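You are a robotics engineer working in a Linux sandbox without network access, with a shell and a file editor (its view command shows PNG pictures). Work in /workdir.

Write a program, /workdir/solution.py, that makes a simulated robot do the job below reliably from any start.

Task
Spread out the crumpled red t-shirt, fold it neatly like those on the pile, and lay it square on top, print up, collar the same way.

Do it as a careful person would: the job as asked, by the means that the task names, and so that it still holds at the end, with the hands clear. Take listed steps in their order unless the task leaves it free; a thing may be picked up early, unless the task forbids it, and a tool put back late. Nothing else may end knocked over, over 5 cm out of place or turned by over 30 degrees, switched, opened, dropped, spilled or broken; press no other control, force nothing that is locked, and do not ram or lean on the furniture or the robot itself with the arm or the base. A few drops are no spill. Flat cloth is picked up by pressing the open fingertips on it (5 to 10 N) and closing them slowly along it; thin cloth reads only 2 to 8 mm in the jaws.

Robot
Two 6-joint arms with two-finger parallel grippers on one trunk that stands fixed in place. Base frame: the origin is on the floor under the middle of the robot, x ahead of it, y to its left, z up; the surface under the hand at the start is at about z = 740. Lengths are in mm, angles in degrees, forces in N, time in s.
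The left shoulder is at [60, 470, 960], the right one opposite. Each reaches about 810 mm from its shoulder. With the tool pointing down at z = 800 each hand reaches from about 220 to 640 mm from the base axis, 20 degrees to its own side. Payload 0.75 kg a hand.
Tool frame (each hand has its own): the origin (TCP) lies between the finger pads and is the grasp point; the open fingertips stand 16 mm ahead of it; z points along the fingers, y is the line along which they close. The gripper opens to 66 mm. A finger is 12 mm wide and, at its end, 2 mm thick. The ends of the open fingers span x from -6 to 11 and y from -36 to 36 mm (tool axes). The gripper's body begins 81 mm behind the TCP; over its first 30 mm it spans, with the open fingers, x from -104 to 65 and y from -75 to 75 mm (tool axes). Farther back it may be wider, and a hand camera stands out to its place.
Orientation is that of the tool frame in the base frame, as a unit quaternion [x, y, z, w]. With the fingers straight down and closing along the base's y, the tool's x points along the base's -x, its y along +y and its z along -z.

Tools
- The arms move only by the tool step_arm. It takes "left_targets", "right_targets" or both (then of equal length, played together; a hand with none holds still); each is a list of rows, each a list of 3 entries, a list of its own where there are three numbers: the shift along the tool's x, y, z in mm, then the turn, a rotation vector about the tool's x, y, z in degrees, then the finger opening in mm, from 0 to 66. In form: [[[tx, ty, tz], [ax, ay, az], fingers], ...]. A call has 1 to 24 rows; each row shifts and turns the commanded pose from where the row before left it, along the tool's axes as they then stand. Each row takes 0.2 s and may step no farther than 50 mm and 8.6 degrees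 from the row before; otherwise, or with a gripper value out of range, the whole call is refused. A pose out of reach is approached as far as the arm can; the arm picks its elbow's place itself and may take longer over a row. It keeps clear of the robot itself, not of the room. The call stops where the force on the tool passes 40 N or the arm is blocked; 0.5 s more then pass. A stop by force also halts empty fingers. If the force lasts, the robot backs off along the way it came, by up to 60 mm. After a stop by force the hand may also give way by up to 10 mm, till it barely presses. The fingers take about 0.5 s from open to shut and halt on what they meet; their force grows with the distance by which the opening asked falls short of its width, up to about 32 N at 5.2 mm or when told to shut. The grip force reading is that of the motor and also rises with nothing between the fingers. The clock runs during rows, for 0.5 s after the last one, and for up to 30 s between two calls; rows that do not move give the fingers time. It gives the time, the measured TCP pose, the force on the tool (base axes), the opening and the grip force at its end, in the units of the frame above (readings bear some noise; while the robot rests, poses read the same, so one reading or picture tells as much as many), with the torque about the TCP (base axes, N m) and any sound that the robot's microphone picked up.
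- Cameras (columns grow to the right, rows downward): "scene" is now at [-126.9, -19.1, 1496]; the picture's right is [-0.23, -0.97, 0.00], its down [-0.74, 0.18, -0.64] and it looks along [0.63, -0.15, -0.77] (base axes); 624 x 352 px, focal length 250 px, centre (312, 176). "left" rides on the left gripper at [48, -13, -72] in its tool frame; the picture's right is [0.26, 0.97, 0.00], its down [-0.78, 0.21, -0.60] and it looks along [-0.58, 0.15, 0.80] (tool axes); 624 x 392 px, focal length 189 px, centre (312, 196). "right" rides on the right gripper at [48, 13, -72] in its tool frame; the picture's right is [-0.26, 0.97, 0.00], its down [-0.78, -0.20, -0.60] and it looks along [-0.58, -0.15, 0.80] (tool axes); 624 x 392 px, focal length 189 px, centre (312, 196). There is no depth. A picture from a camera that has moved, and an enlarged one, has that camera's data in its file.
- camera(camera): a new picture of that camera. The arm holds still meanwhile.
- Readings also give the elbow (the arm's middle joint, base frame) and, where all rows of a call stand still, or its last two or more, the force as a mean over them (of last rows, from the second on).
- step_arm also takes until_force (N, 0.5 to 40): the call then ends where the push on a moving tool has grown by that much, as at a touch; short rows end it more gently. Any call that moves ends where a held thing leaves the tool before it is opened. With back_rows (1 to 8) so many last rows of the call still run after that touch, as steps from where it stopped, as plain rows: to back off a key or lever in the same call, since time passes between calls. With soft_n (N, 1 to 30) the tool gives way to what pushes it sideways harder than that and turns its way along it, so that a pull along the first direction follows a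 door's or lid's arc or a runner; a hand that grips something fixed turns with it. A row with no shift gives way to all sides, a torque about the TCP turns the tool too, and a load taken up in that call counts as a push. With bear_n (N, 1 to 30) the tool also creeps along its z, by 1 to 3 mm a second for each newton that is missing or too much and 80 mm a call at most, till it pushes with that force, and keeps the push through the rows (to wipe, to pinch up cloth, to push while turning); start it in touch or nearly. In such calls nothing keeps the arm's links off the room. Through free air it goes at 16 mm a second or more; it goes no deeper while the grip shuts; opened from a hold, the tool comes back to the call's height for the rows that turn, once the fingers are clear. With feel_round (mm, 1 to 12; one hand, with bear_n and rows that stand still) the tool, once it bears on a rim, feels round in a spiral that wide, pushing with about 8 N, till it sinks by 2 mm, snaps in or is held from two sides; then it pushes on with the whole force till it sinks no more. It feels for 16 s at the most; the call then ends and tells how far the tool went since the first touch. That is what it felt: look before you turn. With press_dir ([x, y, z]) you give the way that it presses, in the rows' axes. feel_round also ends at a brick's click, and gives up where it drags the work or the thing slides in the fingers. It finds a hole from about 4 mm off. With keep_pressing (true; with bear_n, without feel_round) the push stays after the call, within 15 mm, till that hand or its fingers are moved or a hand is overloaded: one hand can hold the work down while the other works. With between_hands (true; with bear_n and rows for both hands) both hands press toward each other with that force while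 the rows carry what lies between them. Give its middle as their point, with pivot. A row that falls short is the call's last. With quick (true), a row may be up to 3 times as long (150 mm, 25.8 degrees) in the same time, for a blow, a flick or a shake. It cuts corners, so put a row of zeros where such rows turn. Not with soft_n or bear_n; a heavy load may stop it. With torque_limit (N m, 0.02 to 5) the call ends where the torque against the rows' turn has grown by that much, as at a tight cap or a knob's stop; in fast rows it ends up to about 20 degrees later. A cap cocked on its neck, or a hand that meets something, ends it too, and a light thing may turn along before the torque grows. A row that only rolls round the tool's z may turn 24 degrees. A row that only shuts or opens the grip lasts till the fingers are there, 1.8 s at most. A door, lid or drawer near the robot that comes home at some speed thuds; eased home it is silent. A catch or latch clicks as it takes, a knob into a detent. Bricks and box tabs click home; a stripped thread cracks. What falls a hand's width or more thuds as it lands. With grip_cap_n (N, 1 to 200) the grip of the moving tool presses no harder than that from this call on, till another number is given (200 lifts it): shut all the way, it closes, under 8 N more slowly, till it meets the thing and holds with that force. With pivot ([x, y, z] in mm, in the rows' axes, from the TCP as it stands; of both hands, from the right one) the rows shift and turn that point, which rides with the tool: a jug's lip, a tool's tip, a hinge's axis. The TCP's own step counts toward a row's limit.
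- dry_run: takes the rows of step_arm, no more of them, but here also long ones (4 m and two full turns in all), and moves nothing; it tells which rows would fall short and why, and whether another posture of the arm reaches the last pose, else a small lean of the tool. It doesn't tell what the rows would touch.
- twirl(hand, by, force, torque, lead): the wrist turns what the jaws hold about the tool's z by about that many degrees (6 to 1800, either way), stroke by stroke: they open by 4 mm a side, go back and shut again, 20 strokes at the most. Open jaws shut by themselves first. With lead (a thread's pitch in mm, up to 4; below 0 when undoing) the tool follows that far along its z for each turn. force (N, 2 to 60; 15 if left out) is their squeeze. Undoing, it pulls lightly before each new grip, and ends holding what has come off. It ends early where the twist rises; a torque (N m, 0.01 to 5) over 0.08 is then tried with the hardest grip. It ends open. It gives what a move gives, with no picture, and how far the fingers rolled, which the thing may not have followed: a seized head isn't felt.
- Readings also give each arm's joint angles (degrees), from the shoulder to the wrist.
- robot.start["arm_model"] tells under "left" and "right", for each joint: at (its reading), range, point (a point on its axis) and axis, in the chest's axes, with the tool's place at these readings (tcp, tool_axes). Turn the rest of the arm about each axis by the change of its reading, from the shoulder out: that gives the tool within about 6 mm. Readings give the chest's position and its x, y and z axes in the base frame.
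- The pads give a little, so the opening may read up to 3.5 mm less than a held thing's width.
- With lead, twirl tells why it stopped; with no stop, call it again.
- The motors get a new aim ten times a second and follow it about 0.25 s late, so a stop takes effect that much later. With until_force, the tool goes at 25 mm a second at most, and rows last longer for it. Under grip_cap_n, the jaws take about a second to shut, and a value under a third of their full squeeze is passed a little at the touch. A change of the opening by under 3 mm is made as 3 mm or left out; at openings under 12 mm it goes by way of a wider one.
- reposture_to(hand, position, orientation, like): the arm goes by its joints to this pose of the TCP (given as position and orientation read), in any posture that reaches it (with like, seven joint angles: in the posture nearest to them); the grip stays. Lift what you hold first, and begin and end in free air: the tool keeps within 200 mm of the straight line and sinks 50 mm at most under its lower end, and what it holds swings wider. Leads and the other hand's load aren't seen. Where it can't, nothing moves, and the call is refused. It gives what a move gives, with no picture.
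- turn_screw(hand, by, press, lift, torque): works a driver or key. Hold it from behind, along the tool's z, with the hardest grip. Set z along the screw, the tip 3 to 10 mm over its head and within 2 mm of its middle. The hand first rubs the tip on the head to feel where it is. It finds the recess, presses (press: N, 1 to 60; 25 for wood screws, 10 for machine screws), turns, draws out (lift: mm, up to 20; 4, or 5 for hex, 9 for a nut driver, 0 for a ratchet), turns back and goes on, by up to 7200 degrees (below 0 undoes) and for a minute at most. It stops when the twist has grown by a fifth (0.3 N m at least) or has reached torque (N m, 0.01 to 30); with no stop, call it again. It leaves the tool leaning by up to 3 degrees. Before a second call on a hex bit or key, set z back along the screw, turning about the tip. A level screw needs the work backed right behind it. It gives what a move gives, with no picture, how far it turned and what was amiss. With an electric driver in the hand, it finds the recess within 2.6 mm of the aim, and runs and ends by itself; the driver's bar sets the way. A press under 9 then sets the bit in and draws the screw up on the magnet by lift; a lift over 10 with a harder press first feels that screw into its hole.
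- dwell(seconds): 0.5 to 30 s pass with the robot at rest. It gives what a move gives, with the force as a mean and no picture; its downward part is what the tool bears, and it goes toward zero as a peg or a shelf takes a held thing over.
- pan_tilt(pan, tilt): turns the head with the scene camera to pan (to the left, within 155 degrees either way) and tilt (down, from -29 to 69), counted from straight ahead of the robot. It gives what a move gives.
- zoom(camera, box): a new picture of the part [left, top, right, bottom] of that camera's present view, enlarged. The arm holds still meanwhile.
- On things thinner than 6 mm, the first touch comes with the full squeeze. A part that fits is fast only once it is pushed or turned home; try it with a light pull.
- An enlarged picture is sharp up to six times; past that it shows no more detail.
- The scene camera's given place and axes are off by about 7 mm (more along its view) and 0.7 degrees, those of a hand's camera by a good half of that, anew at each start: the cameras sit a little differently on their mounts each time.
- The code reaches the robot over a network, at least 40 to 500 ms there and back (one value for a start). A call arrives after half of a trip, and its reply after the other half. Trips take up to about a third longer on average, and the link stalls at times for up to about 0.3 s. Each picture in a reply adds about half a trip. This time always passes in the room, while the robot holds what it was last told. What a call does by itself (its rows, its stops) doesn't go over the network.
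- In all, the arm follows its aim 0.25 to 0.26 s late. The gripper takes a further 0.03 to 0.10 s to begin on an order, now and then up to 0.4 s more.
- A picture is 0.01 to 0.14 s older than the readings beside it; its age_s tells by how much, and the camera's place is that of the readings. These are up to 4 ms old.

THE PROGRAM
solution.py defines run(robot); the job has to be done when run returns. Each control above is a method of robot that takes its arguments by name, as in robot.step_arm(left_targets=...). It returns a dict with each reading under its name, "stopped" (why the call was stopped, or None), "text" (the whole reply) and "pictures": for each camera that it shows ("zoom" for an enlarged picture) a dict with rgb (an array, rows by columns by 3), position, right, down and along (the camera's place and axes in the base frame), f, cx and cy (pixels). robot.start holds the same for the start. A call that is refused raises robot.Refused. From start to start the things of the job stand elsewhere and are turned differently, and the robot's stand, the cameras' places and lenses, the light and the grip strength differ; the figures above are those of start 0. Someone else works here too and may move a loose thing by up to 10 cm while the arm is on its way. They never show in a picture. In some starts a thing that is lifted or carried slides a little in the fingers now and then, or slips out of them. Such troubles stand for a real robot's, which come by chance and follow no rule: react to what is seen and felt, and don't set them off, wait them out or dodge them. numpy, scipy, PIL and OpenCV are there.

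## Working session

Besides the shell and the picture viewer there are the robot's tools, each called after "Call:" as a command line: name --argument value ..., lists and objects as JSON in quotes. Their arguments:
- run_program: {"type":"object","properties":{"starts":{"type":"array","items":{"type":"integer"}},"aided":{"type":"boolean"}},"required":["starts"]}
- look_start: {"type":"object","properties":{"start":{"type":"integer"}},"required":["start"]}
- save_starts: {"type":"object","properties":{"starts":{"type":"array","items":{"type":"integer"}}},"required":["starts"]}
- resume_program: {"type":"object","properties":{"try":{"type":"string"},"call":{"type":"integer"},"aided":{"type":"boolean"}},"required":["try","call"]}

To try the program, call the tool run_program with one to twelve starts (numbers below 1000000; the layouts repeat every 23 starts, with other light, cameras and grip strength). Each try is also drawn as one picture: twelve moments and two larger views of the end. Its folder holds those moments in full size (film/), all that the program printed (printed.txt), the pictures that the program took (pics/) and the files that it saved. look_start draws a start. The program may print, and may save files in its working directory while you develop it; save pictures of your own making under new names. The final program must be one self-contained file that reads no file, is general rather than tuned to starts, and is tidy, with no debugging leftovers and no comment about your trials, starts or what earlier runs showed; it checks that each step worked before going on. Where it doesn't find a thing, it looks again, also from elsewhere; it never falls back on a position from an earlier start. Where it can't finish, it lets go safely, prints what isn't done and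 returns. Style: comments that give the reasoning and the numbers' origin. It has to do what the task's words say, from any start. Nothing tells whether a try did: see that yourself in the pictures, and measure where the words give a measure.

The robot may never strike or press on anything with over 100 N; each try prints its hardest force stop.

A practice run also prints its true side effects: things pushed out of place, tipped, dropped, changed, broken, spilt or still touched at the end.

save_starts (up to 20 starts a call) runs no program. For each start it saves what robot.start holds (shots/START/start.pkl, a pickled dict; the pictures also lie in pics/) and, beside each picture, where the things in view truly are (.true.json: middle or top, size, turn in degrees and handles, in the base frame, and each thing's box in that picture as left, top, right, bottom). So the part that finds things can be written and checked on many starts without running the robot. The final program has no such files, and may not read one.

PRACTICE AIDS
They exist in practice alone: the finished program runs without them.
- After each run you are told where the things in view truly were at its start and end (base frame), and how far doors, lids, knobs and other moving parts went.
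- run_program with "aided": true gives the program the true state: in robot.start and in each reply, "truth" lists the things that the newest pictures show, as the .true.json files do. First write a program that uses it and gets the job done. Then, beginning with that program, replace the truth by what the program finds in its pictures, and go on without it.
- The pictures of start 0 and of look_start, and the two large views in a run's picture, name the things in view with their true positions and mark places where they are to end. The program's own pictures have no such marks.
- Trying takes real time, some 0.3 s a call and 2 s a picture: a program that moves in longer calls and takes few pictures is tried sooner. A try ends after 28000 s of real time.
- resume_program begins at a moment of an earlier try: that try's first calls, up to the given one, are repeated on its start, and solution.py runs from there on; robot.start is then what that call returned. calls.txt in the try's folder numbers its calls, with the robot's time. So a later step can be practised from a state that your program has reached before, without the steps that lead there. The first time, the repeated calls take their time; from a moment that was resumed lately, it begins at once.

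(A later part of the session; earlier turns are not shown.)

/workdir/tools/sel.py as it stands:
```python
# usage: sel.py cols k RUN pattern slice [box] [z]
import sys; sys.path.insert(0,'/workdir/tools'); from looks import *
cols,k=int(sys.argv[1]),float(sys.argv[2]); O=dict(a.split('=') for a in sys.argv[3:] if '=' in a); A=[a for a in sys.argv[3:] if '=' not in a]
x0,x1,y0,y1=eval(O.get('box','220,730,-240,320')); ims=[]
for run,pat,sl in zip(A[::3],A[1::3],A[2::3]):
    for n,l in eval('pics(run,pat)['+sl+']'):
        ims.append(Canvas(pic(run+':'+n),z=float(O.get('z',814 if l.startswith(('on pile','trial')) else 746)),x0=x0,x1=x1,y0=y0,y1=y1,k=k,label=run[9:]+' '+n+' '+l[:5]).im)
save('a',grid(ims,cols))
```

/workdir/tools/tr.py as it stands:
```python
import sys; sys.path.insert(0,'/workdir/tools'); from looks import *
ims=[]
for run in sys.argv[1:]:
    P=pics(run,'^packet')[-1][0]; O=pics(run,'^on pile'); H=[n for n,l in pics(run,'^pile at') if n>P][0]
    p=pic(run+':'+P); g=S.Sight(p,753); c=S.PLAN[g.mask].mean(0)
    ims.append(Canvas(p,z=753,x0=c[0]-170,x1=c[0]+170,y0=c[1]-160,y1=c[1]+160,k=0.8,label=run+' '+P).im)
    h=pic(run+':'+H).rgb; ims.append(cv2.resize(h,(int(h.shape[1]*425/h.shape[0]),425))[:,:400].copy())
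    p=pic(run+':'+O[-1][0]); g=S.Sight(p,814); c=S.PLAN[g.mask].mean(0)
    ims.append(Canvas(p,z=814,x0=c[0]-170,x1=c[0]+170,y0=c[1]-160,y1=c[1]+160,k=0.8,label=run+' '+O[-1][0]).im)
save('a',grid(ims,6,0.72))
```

```bash
cd /workdir; for r in 058_start69 058_start76; do echo == $r; grep -v "truth\|green" runs/$r/log.txt | awk '/^length/{c=1} c' | sed -e 's/real=[0-9]* step_arm//' -e 's/np.float64//g' -e 's/ w\[[-0-9, ]*\]//g' -e 's/\(\.[0-9]\)[0-9]*/\1/g' | grep -v "zoom\|fold_in_half\|^demand" | cut -c1-175 | tail -n +8; done; python tools/tr.py 058_start69 058_start76
```

```text
== 058_start69
96 t=143.9  wipe<wipe_off | l [629, 126, 774] F[-2, 2, -4] gap 23.8/0 | r [635, -38, 778] F[-8, -4, -2] gap 23.8/0
97 t=147.6  step_aside<wipe_off | l [300, 468, 978] F[7, 0, 1] gap 39.7/0 | r [302, -463, 976] F[7, 1, 1] gap 39.7/0
packet [502.  35.] 2.5 [194. 220.] out 12.2 print 3588.0
packet [502.  35.] 2.5 [194. 220.] out 12.2 print 3592.0
pile at [ 365. -386.] 2
101 t=152.4  push_pile<move_pile | r [368, -502, 764] F[2, -1, 3] gap 65.9/0
102 t=157.1  feel_down<push_pile | r [367, -500, 742] F[-3, 1, 3] gap 65.9/0
    !! stopped in row 20 (right hand): the force on the tool changed by as much as was asked; the commanded pose now lies on the row's line, as far along as the tool got ["sto
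touch [ 367. -500.  742.] 2.6 stopped in row 20 
103 t=158.4  push_pile<move_pile | r [362, -485, 746] F[6, -2, -5] gap 65.9/0
pushed [ 362. -485.  746.] [-3. -1. -5.] -4.8
104 t=159.7  push_pile<move_pile | r [363, -449, 747] F[7, -3, -5] gap 65.9/0
pushed [ 363. -449.  747.] [-1. -2. -5.] -5.1
105 t=161.0  push_pile<move_pile | r [362, -417, 748] F[6, -2, -6] gap 65.9/0
pushed [ 362. -417.  748.] [-2. -2. -5.] -5.5
106 t=162.2  push_pile<move_pile | r [360, -384, 748] F[4, -1, -3] gap 65.9/0
pushed [ 360. -384.  748.] [-3. -2. -4.] -3.4
107 t=163.7  push_pile<move_pile | r [358, -351, 748] F[-4, -2, 0] gap 65.9/0
pushed [ 358. -351.  748.] [-4. -2. -3.] -0.4
108 t=164.9  push_pile<move_pile | r [359, -321, 751] F[-5, -3, 3] gap 65.9/0
pushed [ 359. -321.  751.] [-2. -4.  1.] 3.4
109 t=169.2  push_pile<move_pile | r [299, -468, 975] F[1, 0, -5] gap 39.7/0
pile at [ 355. -223.] 7
packet [502.  35.] 3.5 [194. 220.] out 12.8 print 3576.0
tail 147.5 grip [539.9  37.0] tops [93. 86.] outer [95.6 93.6] begins {'left': (70.6), 'right': (-68.6)} ends {'left': (42.0), 'right': (-46.6)}
112 t=173.1  hover<scoop | l [534, 110, 795] F[-1, 2, 3] gap 65.6/0 | r [547, -36, 793] F[2, 2, 3] gap 65.9/0
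114 t=174.4  press<press_and_shut | l [534, 108, 750] F[-13, 11, 10] gap 65.9/1 | r [545, -31, 750] F[5, 4, 13] gap 65.9/1
115 t=177.2  press<press_and_shut | l [542, 73, 748] F[0, 1, 9] gap 8.4/5 | r [545, -5, 751] F[-13, -11, 9] gap 8.4/24
scooped [(8.4, 5.0), (8.4, 24.0)]
116 t=180.1  carry<lay_on_pile | l [446, 64, 967] F[1, -1, -5] gap 8.1/4 | r [455, -10, 958] F[1, 0, -5] gap 8.1/24
pile at [ 355. -223.] 7
118 t=183.3  carry<steer | l [245, -204, 1010] F[-3, 18, -4] gap 8.1/4 | r [252, -272, 1014] F[4, 5, 1] gap 8.1/24
119 t=184.6  carry<steer | l [249, -203, 953] F[-3, 16, -2] gap 8.1/5 | r [259, -275, 955] F[0, 0, 3] gap 8.1/24
120 t=185.8  carry<steer | l [320, -191, 904] F[-4, 12, 0] gap 8.1/4 | r [321, -270, 899] F[-5, -3, 0] gap 8.1/23
121 t=187.1  carry<steer | l [375, -182, 847] F[-7, 16, 0] gap 8.1/5 | r [384, -262, 852] F[-6, -3, 0] gap 8.1/24
122 t=188.2  carry<steer | l [385, -188, 827] F[0, -2, 4] gap 8.1/4 | r [396, -261, 821] F[-6, -3, 3] gap 8.1/24
misfit 3.7
trial 0 [-3. -0.] 6.0 miss 15.4 at [array([31., 34., 25.]), array([-43.,  36.,  19.])] grip 37.5
124 t=191.2  carry<lay_on_pile | l [245, -205, 958] F[4, -23, 2] gap 8.1/4 | r [251, -276, 983] F[1, 1, -6] gap 8.1/24
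125 t=192.1  carry<steer | l [248, -193, 978] F[-1, -2, -4] gap 8.1/4 | r [252, -266, 993] F[-3, -3, -3] gap 8.1/24
126 t=193.1  carry<steer | l [255, -190, 974] F[-5, 17, -5] gap 8.1/4 | r [262, -261, 958] F[0, 0, 4] gap 8.1/25
127 t=194.6  carry<steer | l [325, -184, 903] F[-6, 16, 0] gap 8.1/4 | r [325, -267, 900] F[-6, -2, -1] gap 8.1/24
128 t=195.8  carry<steer | l [383, -183, 853] F[-4, 8, 2] gap 8.1/4 | r [386, -261, 855] F[-7, -2, 1] gap 8.1/24
129 t=197.0  carry<steer | l [389, -184, 824] F[-2, 2, 3] gap 8.1/4 | r [397, -258, 821] F[-7, -3, 4] gap 8.1/24
misfit 3.7
trial 1 [6. 1.] 7.5 miss 21.7 at [array([34., 39., 22.]), array([-41.,  38.,  19.])] grip 37.5
131 t=200.0  carry<lay_on_pile | l [252, -191, 953] F[0, -1, -5] gap 8.1/4 | r [252, -265, 983] F[1, 1, -5] gap 8.1/24
132 t=200.8  carry<steer | l [254, -191, 985] F[4, -20, 3] gap 8.1/5 | r [252, -262, 988] F[3, 0, -7] gap 8.1/24
133 t=201.9  carry<steer | l [262, -186, 974] F[-4, 15, -3] gap 8.1/4 | r [262, -260, 963] F[-1, 1, 4] gap 8.1/24
134 t=203.4  carry<steer | l [329, -190, 906] F[-2, 4, 2] gap 8.1/4 | r [325, -269, 899] F[-6, -3, -1] gap 8.1/24
135 t=204.7  carry<steer | l [389, -188, 848] F[-8, 16, 2] gap 8.1/4 | r [384, -267, 853] F[-6, -3, 0] gap 8.1/24
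136 t=205.7  carry<steer | l [398, -195, 827] F[0, -3, 3] gap 8.1/4 | r [395, -268, 821] F[-6, -3, 4] gap 8.1/24
misfit 3.9
trial 2 [-0.  3.] 3.0 miss 6.4 at [array([22., 47., 25.]), array([-51.,  35.,  19.])] grip 37.5
138 t=207.8  wipe<wipe_off | l [390, -141, 836] F[0, -2, -5] gap 38.1/0 | r [400, -317, 858] F[0, 0, -6] gap 38.1/0
139 t=211.7  step_aside<wipe_off | l [301, 465, 974] F[7, -1, -1] gap 41.0/0 | r [298, -469, 975] F[2, 1, -4] gap 38.1/0
on pile [ 5. 10.] 2.0 [194. 219.] out 11.5 edges [15.  3. 11. -3.]
on pile [5. 9.] 2.0 [194. 218.] out 11.5 edges [15.  3. 10. -3.]
142 t=216.0  push_pile<move_pile | r [350, -86, 786] F[2, 14, 20] gap 65.9/0
143 t=218.7  feel_down<push_pile | r [351, -82, 784] F[-2, -1, 7] gap 65.9/0
    !! stopped in row 10 (right hand): the force on the tool changed by as much as was asked; the commanded pose now lies on the row's line, as far along as the tool got ["sto
touch [351. -82. 784.] 6.6 stopped in row 10 
144 t=220.4  push_pile<move_pile | r [349, -119, 765] F[2, 6, 4] gap 65.9/0
pushed [ 349. -119.  765.] [1. 5. 7.] 4.1
145 t=221.6  push_pile<move_pile | r [349, -158, 751] F[5, 11, 1] gap 65.9/0
pushed [ 349. -158.  751.] [-4.  3. -3.] 1.2
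146 t=222.9  push_pile<move_pile | r [352, -193, 752] F[6, 10, -1] gap 65.9/0
pushed [ 352. -193.  752.] [-4.  2. -5.] -1.4
147 t=224.1  push_pile<move_pile | r [356, -227, 752] F[6, 9, -3] gap 65.9/0
pushed [ 356. -227.  752.] [-4.  1. -7.] -2.6
148 t=225.4  push_pile<move_pile | r [359, -261, 755] F[6, 8, -4] gap 65.9/0
pushed [ 359. -261.  755.] [-4.  1. -6.] -4.0
149 t=226.7  push_pile<move_pile | r [365, -293, 755] F[6, 6, -3] gap 65.9/0
pushed [ 365. -293.  755.] [-3.  3. -6.] -3.3
150 t=230.8  push_pile<move_pile | r [298, -469, 973] F[3, 0, -4] gap 40.0/0
pile at [ 330. -327.] -5
152 t=235.1  push_pile<move_pile | r [289, -197, 767] F[0, 2, 3] gap 65.9/0
153 t=240.7  feel_down<push_pile | r [288, -200, 741] F[1, 2, 2] gap 65.9/0
    !! stopped in row 24 (right hand): the force on the tool changed by as much as was asked; the commanded pose now lies on the row's line, as far along as the tool got ["sto
touch [ 288. -200.  741.] 2.5 stopped in row 24 
154 t=242.0  push_pile<move_pile | r [282, -228, 744] F[5, 7, -5] gap 65.9/0
pushed [ 282. -228.  744.] [-3. -5. -5.] -4.8
155 t=243.2  push_pile<move_pile | r [289, -264, 747] F[4, 6, -5] gap 65.9/0
pushed [ 289. -264.  747.] [-4. -2. -4.] -5.3
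156 t=244.5  push_pile<move_pile | r [297, -298, 747] F[3, 7, -4] gap 65.9/0
pushed [ 297. -298.  747.] [-4. -0. -3.] -4.4
157 t=248.6  push_pile<move_pile | r [303, -470, 975] F[0, 1, -5] gap 40.0/0
pile at [ 339. -353.] -4
159 t=253.0  push_pile<move_pile | r [291, -228, 771] F[0, 2, 4] gap 65.9/0
160 t=258.2  feel_down<push_pile | r [292, -231, 741] F[-2, -2, 0] gap 65.9/0
    !! stopped in row 23 (right hand): the force on the tool changed by as much as was asked; the commanded pose now lies on the row's line, as far along as the tool got ["sto
touch [ 292. -231.  741.] -0.5 stopped in row 23 
161 t=259.5  push_pile<move_pile | r [288, -251, 744] F[4, 6, -5] gap 65.9/0
pushed [ 288. -251.  744.] [-3. -0. -6.] -5.4
162 t=260.8  push_pile<move_pile | r [295, -297, 747] F[4, 6, -6] gap 65.9/0
pushed [ 295. -297.  747.] [-4.  0. -5.] -5.6
163 t=264.8  push_pile<move_pile | r [301, -467, 976] F[-2, 0, -5] gap 40.0/0
pile at [ 339. -353.] -5
165 t=269.1  push_pile<move_pile | r [297, -226, 771] F[0, 1, 3] gap 65.9/0
166 t=274.6  feel_down<push_pile | r [295, -228, 741] F[0, 2, 1] gap 65.9/0
    !! stopped in row 24 (right hand): the force on the tool changed by as much as was asked; the commanded pose now lies on the row's line, as far along as the tool got ["sto
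touch [ 295. -228.  741.] 1.0 stopped in row 24 
167 t=275.8  push_pile<move_pile | r [290, -254, 743] F[4, 5, -6] gap 65.9/0
pushed [ 290. -254.  743.] [-2. -3. -7.] -5.8
168 t=277.1  push_pile<move_pile | r [295, -298, 748] F[4, 6, -4] gap 65.9/0
pushed [ 295. -298.  748.] [-3. -1. -4.] -4.1
169 t=281.1  push_pile<move_pile | r [299, -468, 978] F[-2, 0, -4] gap 40.0/0
pile at [ 339. -353.] -4
== 058_start76
96 t=137.3  wipe<wipe_off | l [615, 86, 792] F[-13, 7, 0] gap 23.9/0 | r [622, -60, 782] F[7, 4, -1] gap 23.7/0
97 t=140.7  step_aside<wipe_off | l [305, 469, 976] F[8, 0, 0] gap 39.9/0 | r [302, -465, 975] F[7, 1, 0] gap 39.6/0
packet [488.   2.] 4.3 [184. 213.] out 3.8 print 4048.0
packet [488.   2.] 4.3 [184. 213.] out 3.8 print 4112.0
pile at [ 461. -336.] 2
101 t=145.0  push_pile<move_pile | r [516, -452, 768] F[2, 0, 3] gap 65.7/0
102 t=149.9  feel_down<push_pile | r [515, -450, 743] F[2, 0, 2] gap 65.7/0
    !! stopped in row 22 (right hand): the force on the tool changed by as much as was asked; the commanded pose now lies on the row's line, as far along as the tool got ["sto
touch [ 515. -450.  743.] 1.8 stopped in row 22 
103 t=151.0  push_pile<move_pile | r [508, -434, 744] F[7, 0, -3] gap 65.7/0
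pushed [ 508. -434.  744.] [-6. -1. -7.] -3.3
104 t=152.2  push_pile<move_pile | r [488, -397, 746] F[10, -1, -5] gap 65.7/0
pushed [ 488. -397.  746.] [-4. -3. -9.] -4.9
105 t=153.3  push_pile<move_pile | r [466, -363, 749] F[11, -1, -5] gap 65.7/0
pushed [ 466. -363.  749.] [-5. -4. -7.] -5.0
106 t=154.5  push_pile<move_pile | r [445, -329, 748] F[9, 0, -4] gap 65.7/0
pushed [ 445. -329.  748.] [-5. -4. -7.] -4.2
107 t=158.7  push_pile<move_pile | r [303, -468, 982] F[8, 1, 2] gap 39.6/0
pile at [ 439. -233.] 2
packet [488.   2.] 4.3 [184. 213.] out 3.8 print 4092.0
tail 144.0 grip [525.3   4.7] tops [93. 91.] outer [92. 94.] begins {'left': (67.0), 'right': (-69.0)} ends {'left': (45.1), 'right': (-42.0)}
110 t=162.1  hover<scoop | l [527, 72, 792] F[2, -1, 3] gap 65.9/0 | r [529, -64, 795] F[0, -1, 3] gap 65.7/0
112 t=163.2  press<press_and_shut | l [520, 71, 751] F[2, -1, 4] gap 65.9/0 | r [531, -63, 751] F[2, 3, 4] gap 65.5/0
113 t=163.9  press<press_and_shut | l [520, 70, 749] F[-7, 7, 14] gap 65.9/0 | r [532, -62, 750] F[-3, -1, 14] gap 65.9/1
114 t=166.1  press<press_and_shut | l [525, 45, 746] F[3, -2, 9] gap 6.6/20 | r [534, -38, 750] F[-6, -8, 13] gap 6.7/22
scooped [(6.6, 20.3), (6.7, 21.6)]
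115 t=168.9  carry<lay_on_pile | l [439, 39, 961] F[1, 0, -6] gap 6.3/20 | r [440, -42, 962] F[0, 0, -6] gap 6.4/21
pile at [ 440. -233.] 2
117 t=171.4  carry<steer | l [337, -200, 1009] F[-8, 17, -4] gap 6.3/19 | r [336, -274, 1011] F[7, 4, 1] gap 6.4/22
118 t=172.5  carry<steer | l [338, -200, 948] F[-7, 16, -2] gap 6.3/19 | r [340, -277, 955] F[1, 1, 4] gap 6.4/21
119 t=173.8  carry<steer | l [405, -196, 902] F[-7, 13, 0] gap 6.3/20 | r [405, -276, 898] F[-8, -2, 1] gap 6.4/21
120 t=175.1  carry<steer | l [465, -195, 857] F[2, -2, 2] gap 6.2/20 | r [468, -277, 853] F[-8, -2, 2] gap 6.4/22
121 t=176.1  carry<steer | l [471, -188, 817] F[-6, 2, 9] gap 6.3/20 | r [477, -274, 820] F[-7, -4, 3] gap 6.4/22
misfit 3.0
trial 0 [-12.   3.] 4.5 miss 21.3 at [array([43., 33., 15.]), array([-42.,  36.,  18.])] grip 37.3
123 t=178.9  carry<lay_on_pile | l [344, -198, 950] F[1, -1, -7] gap 6.2/19 | r [334, -278, 981] F[2, 0, -6] gap 6.4/21
124 t=179.9  carry<steer | l [334, -186, 983] F[8, -20, 2] gap 6.2/20 | r [333, -260, 994] F[-6, -4, -3] gap 6.4/22
125 t=180.8  carry<steer | l [342, -179, 976] F[-2, 5, 0] gap 6.2/19 | r [347, -255, 955] F[0, 0, 4] gap 6.4/22
126 t=182.3  carry<steer | l [410, -177, 899] F[-10, 16, 0] gap 6.2/19 | r [405, -265, 895] F[-8, -2, 0] gap 6.4/21
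127 t=183.7  carry<steer | l [468, -183, 849] F[-11, 11, 4] gap 6.2/19 | r [467, -263, 853] F[-8, -3, 1] gap 6.4/21
128 t=184.7  carry<steer | l [476, -183, 827] F[1, 0, 1] gap 6.2/20 | r [474, -263, 821] F[-9, -3, 2] gap 6.4/21
misfit 3.4
trial 1 [-3. -0.] -4.5 miss 12.2 at [array([48., 38., 25.]), array([-31.,  33.,  19.])] grip 37.3
130 t=187.0  wipe<wipe_off | l [469, -126, 832] F[-1, -2, -5] gap 38.2/0 | r [474, -311, 853] F[-1, 1, -6] gap 38.5/0
131 t=190.8  step_aside<wipe_off | l [306, 468, 975] F[8, 0, 1] gap 38.2/0 | r [302, -469, 983] F[7, 0, 1] gap 38.5/0
on pile [14. -1.] 2.0 [187. 214.] out 9.1 edges [17. -7. -1.  2.]
on pile [14. -1.] 2.0 [187. 214.] out 9.1 edges [17. -7. -1.  2.]
134 t=195.0  push_pile<move_pile | r [419, -110, 769] F[1, 2, 3] gap 65.9/0
135 t=200.3  feel_down<push_pile | r [419, -113, 743] F[0, 0, 2] gap 65.9/0
    !! stopped in row 24 (right hand): the force on the tool changed by as much as was asked; the commanded pose now lies on the row's line, as far along as the tool got ["sto
touch [ 419. -113.  743.] 1.6 stopped in row 24 
136 t=201.5  push_pile<move_pile | r [416, -131, 744] F[9, 14, -2] gap 65.9/0
pushed [ 416. -131.  744.] [-5.  3. -9.] -1.5
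137 t=202.6  push_pile<move_pile | r [423, -174, 745] F[9, 11, -5] gap 65.9/0
pushed [ 423. -174.  745.] [ -5.   1. -11.] -5.3
138 t=203.8  push_pile<move_pile | r [430, -209, 747] F[8, 9, -4] gap 65.9/0
pushed [ 430. -209.  747.] [-6.  2. -9.] -3.7
139 t=205.0  push_pile<move_pile | r [437, -244, 748] F[9, 9, -4] gap 65.9/0
pushed [ 437. -244.  748.] [-6.  3. -8.] -4.5
140 t=209.1  push_pile<move_pile | r [302, -469, 978] F[7, 1, 0] gap 40.0/0
pile at [ 451. -356.] -1
142 t=213.2  push_pile<move_pile | r [417, -474, 767] F[2, -1, 3] gap 65.9/0
143 t=218.2  feel_down<push_pile | r [416, -472, 743] F[0, 0, 0] gap 65.7/0
    !! stopped in row 22 (right hand): the force on the tool changed by as much as was asked; the commanded pose now lies on the row's line, as far along as the tool got ["sto
touch [ 416. -472.  743.] -0.3 stopped in row 22 
144 t=219.3  push_pile<move_pile | r [411, -454, 745] F[8, -2, -6] gap 65.9/0
pushed [ 411. -454.  745.] [-5.  0. -7.] -5.9
145 t=220.3  push_pile<move_pile | r [426, -429, 752] F[-6, -1, -1] gap 65.9/0
pushed [ 426. -429.  752.] [-4. -2. -3.] -0.8
146 t=224.5  push_pile<move_pile | r [303, -471, 980] F[9, -1, 1] gap 40.0/0
pile at [ 454. -337.] 2
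```

View /workdir/view/a.png

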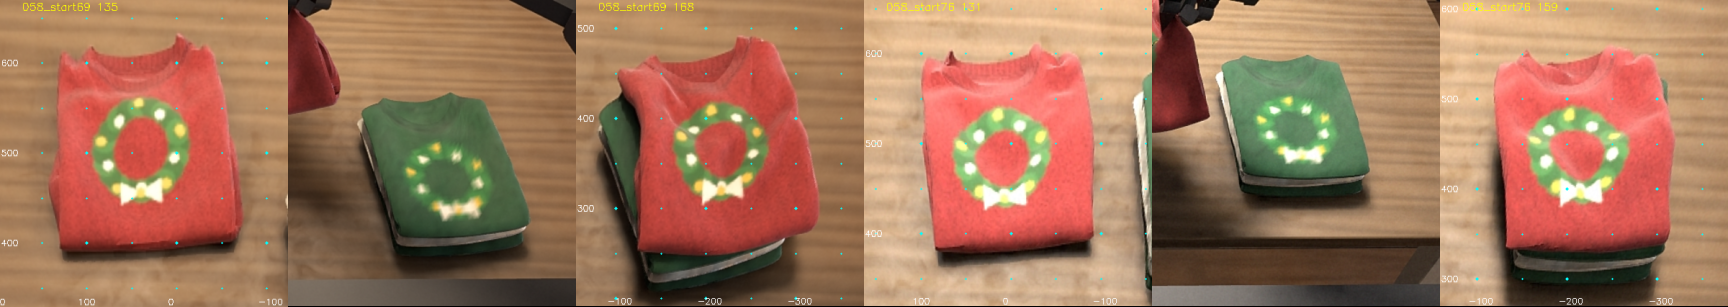

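View /workdir/runs/058_start69/film.png

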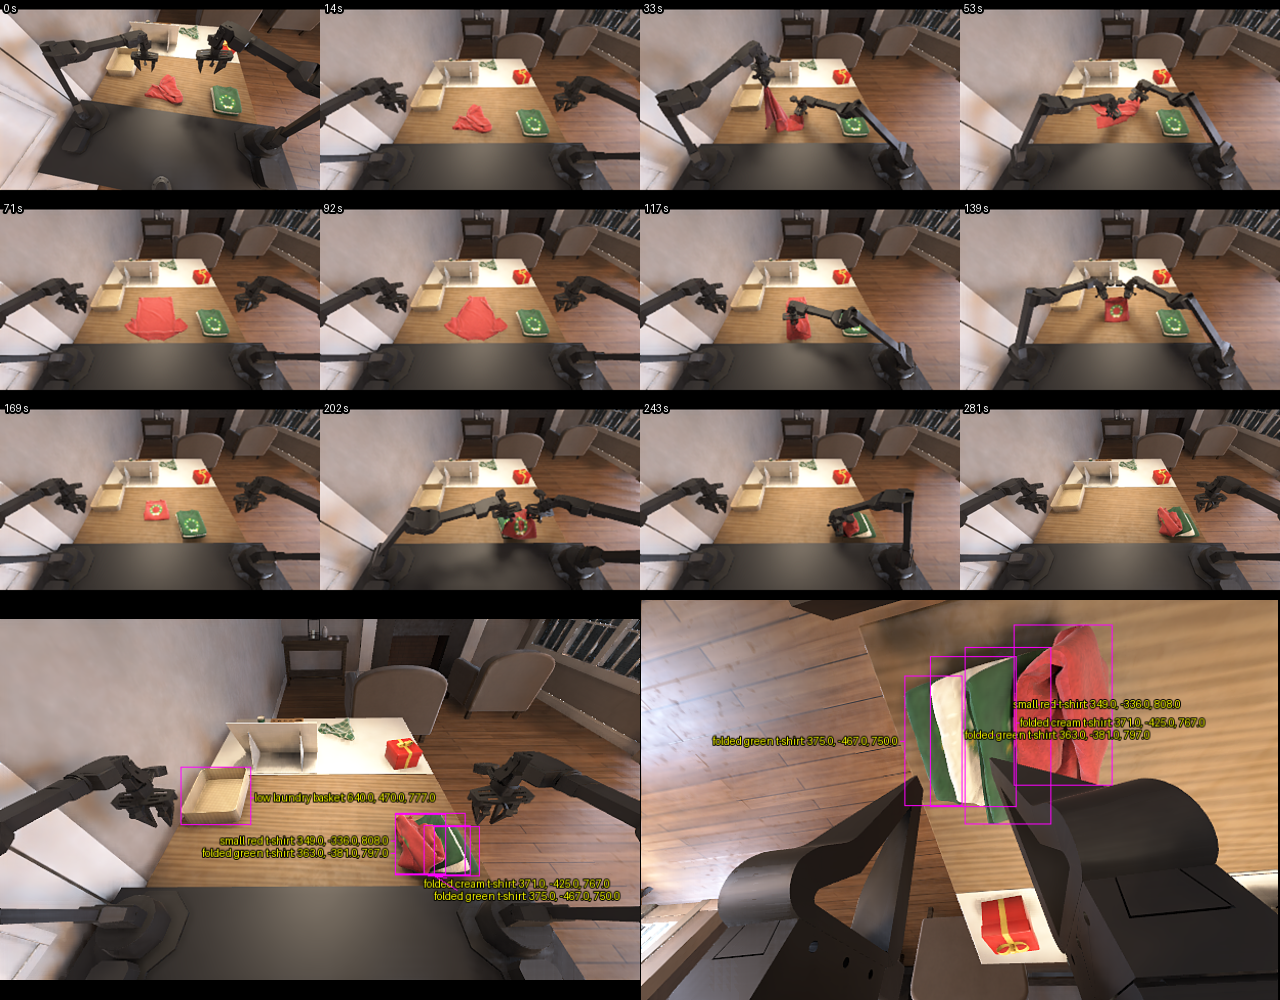

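```bash
cd /workdir; grep -E "^(14[1-9]|15[0-3]) " runs/058_start69/log.txt | cut -c1-150; echo; grep -E "^(13[4-7]) " runs/058_start76/log.txt | cut -c1-150; for r in 056_start64 057_start67 055_start65 052_start37; do grep -A4 "^on pile" runs/$r/log.txt | grep push_pile | head -2 | cut -c1-150; done; grep -h "push_pile" runs/05[01]*/log.txt | awk '{print}' | grep -E "7[5-9][0-9]\] F\[[-0-9]+, [-0-9]+, (1[0-9]|[2-9][0-9])" | cut -c1-150; python tools/sel.py 4 0.9 058_start69 '^on pile' '-1:' 058_start69 '^pile at' '-4:-1' box=200,540,-520,-60 z=812
```

```text
141 t= real=1 zoom zoom<search
142 t=216.0 real=7 step_arm push_pile<move_pile | r [350, -86, 786] F[2, 14, 20] gap 65.9/0 w[-12, 74, 145]
143 t=218.7 real=26 step_arm feel_down<push_pile | r [351, -82, 784] F[-2, -1, 7] gap 65.9/0 w[-13, 72, 146]
144 t=220.4 real=16 step_arm push_pile<move_pile | r [349, -119, 765] F[2, 6, 4] gap 65.9/0 w[-12, 69, 144]
145 t=221.6 real=12 step_arm push_pile<move_pile | r [349, -158, 751] F[5, 11, 1] gap 65.9/0 w[-13, 64, 144]
146 t=222.9 real=12 step_arm push_pile<move_pile | r [352, -193, 752] F[6, 10, -1] gap 65.9/0 w[-14, 61, 143]
147 t=224.1 real=10 step_arm push_pile<move_pile | r [356, -227, 752] F[6, 9, -3] gap 65.9/0 w[-15, 58, 141]
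148 t=225.4 real=11 step_arm push_pile<move_pile | r [359, -261, 755] F[6, 8, -4] gap 65.9/0 w[-16, 55, 140]
149 t=226.7 real=12 step_arm push_pile<move_pile | r [365, -293, 755] F[6, 6, -3] gap 65.9/0 w[-17, 52, 138]
150 t=230.8 real=20 step_arm push_pile<move_pile | r [298, -469, 973] F[3, 0, -4] gap 40.0/0 w[1, 77, -1]
151 t= real=2 zoom zoom<search
152 t=235.1 real=3 step_arm push_pile<move_pile | r [289, -197, 767] F[0, 2, 3] gap 65.9/0 w[-10, 59, 156]
153 t=240.7 real=4 step_arm feel_down<push_pile | r [288, -200, 741] F[1, 2, 2] gap 65.9/0 w[-10, 55, 158]

134 t=195.0 real=6 step_arm push_pile<move_pile | r [419, -110, 769] F[1, 2, 3] gap 65.9/0 w[-12, 81, 141]
135 t=200.3 real=31 step_arm feel_down<push_pile | r [419, -113, 743] F[0, 0, 2] gap 65.9/0 w[-12, 78, 141]
136 t=201.5 real=10 step_arm push_pile<move_pile | r [416, -131, 744] F[9, 14, -2] gap 65.9/0 w[-12, 75, 141]
137 t=202.6 real=15 step_arm push_pile<move_pile | r [423, -174, 745] F[9, 11, -5] gap 65.9/0 w[-13, 71, 139]
151 t=224.9 real=5 step_arm push_pile<move_pile | r [402, -94, 764] F[1, 2, 2] gap 65.9/0 w[-13, 82, 143]
152 t=228.8 real=6 step_arm feel_down<push_pile | r [402, -97, 744] F[9, 13, 3] gap 65.9/0 w[-13, 79, 143]
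148 t=238.1 real=4 step_arm push_pile<move_pile | r [364, -94, 762] F[2, 3, 2] gap 65.8/0 w[-11, 78, 149]
149 t=242.3 real=18 step_arm feel_down<push_pile | r [362, -93, 744] F[-1, -3, 1] gap 65.5/0 w[-11, 76, 150]
148 t=232.4 real=4 step_arm push_pile<move_pile | r [449, -87, 768] F[-14, -16, 1] gap 66.0/0 w[-12, 92, 140]
149 t=235.7 real=2 step_arm feel_down<push_pile | r [448, -89, 753] F[-9, -10, 0] gap 66.0/0 w[-12, 92, 140]
19 t=29.6 real=4 step_arm push_pile<move_pile | r [369, -340, 754] F[1, -14, 20] gap 65.9/0 w[63, 40, -144]
```

View /workdir/view/a.png

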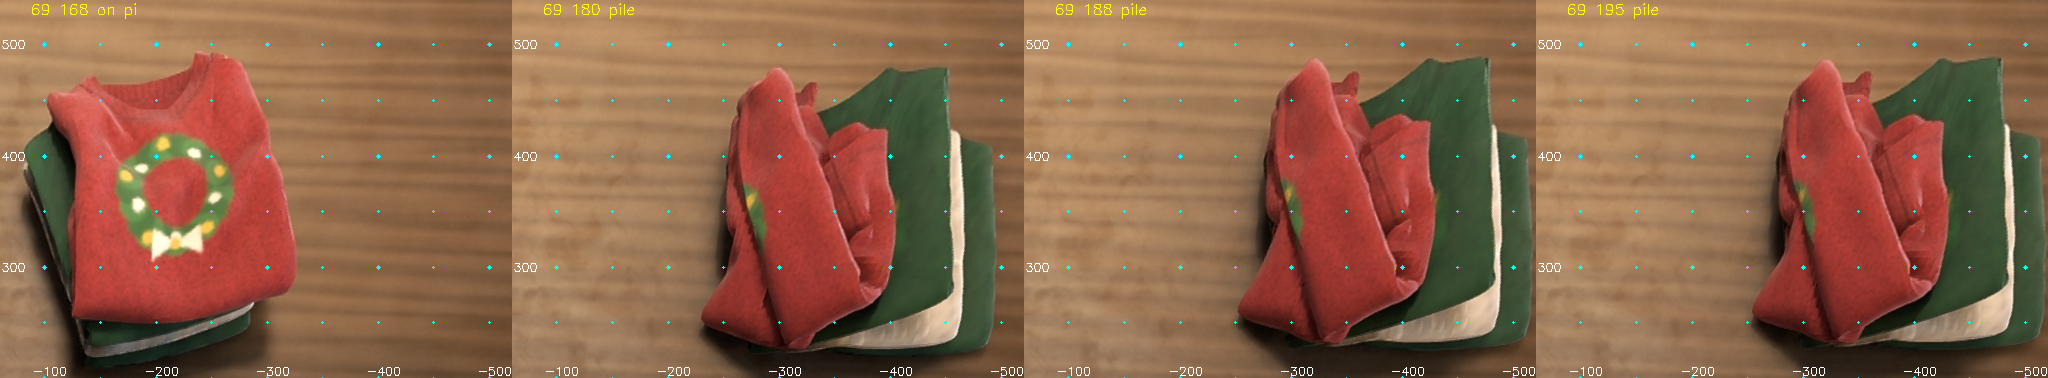

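```bash
cd /workdir; python tools/sel.py 4 0.9 058_start69 '^trial' ':' 058_start69 '^on pile' ':1' 058_start76 '^trial' ':' 058_start76 '^on pile' ':1' 058_start76 '^pile at' '-1:' box=190,590,-440,-50 z=802; grep -B3 -m1 "^on pile" runs/056_start64/log.txt | cut -c1-160; grep -A2 "^trial" runs/056_start64/log.txt | cut -c1-160; grep -E "^(136|138) " runs/058_start69/log.txt
```

```text
147 t=217.0 real=22 step_arm wipe_off<lay_on_pile | l [444, -119, 840] F[2, -4, -4] gap 38.1/0 w[-4, 47, 62] | r [457, -304, 854] F[-1, 1, -6] gap 38.4/0 w[34, 
148 t=220.8 real=9 step_arm step_aside<wipe_off | l [304, 466, 976] F[8, 0, 1] gap 41.0/0 w[1, 76, -1] | r [303, -467, 978] F[8, 1, 2] gap 38.4/0 w[0, 76, 0]
149 t= real=1 zoom zoom<search
on pile [-7. -1.] 1.5 [191. 199.] out 8.750485073638856 edges [ 4. 12. -8. -5.]
trial 0 [-9.  3.] 0.0 miss 9.146671834653588 at [array([46., 50., 26.]), array([-50.,  50.,  18.])] grip 52.10335418906344
147 t=217.0 real=22 step_arm wipe_off<lay_on_pile | l [444, -119, 840] F[2, -4, -4] gap 38.1/0 w[-4, 47, 62] | r [457, -304, 854] F[-1, 1, -6] gap 38.4/0 w[34, 
148 t=220.8 real=9 step_arm step_aside<wipe_off | l [304, 466, 976] F[8, 0, 1] gap 41.0/0 w[1, 76, -1] | r [303, -467, 978] F[8, 1, 2] gap 38.4/0 w[0, 76, 0]
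136 t=205.7 real=11 step_arm carry<steer | l [398, -195, 827] F[0, -3, 3] gap 8.1/4 w[5, 25, 57] | r [395, -268, 821] F[-6, -3, 4] gap 8.1/24 w[29, 23, 2]
138 t=207.8 real=25 step_arm wipe<wipe_off | l [390, -141, 836] F[0, -2, -5] gap 38.1/0 w[4, 51, 57] | r [400, -317, 858] F[0, 0, -6] gap 38.1/0 w[27, 34, -2]
```

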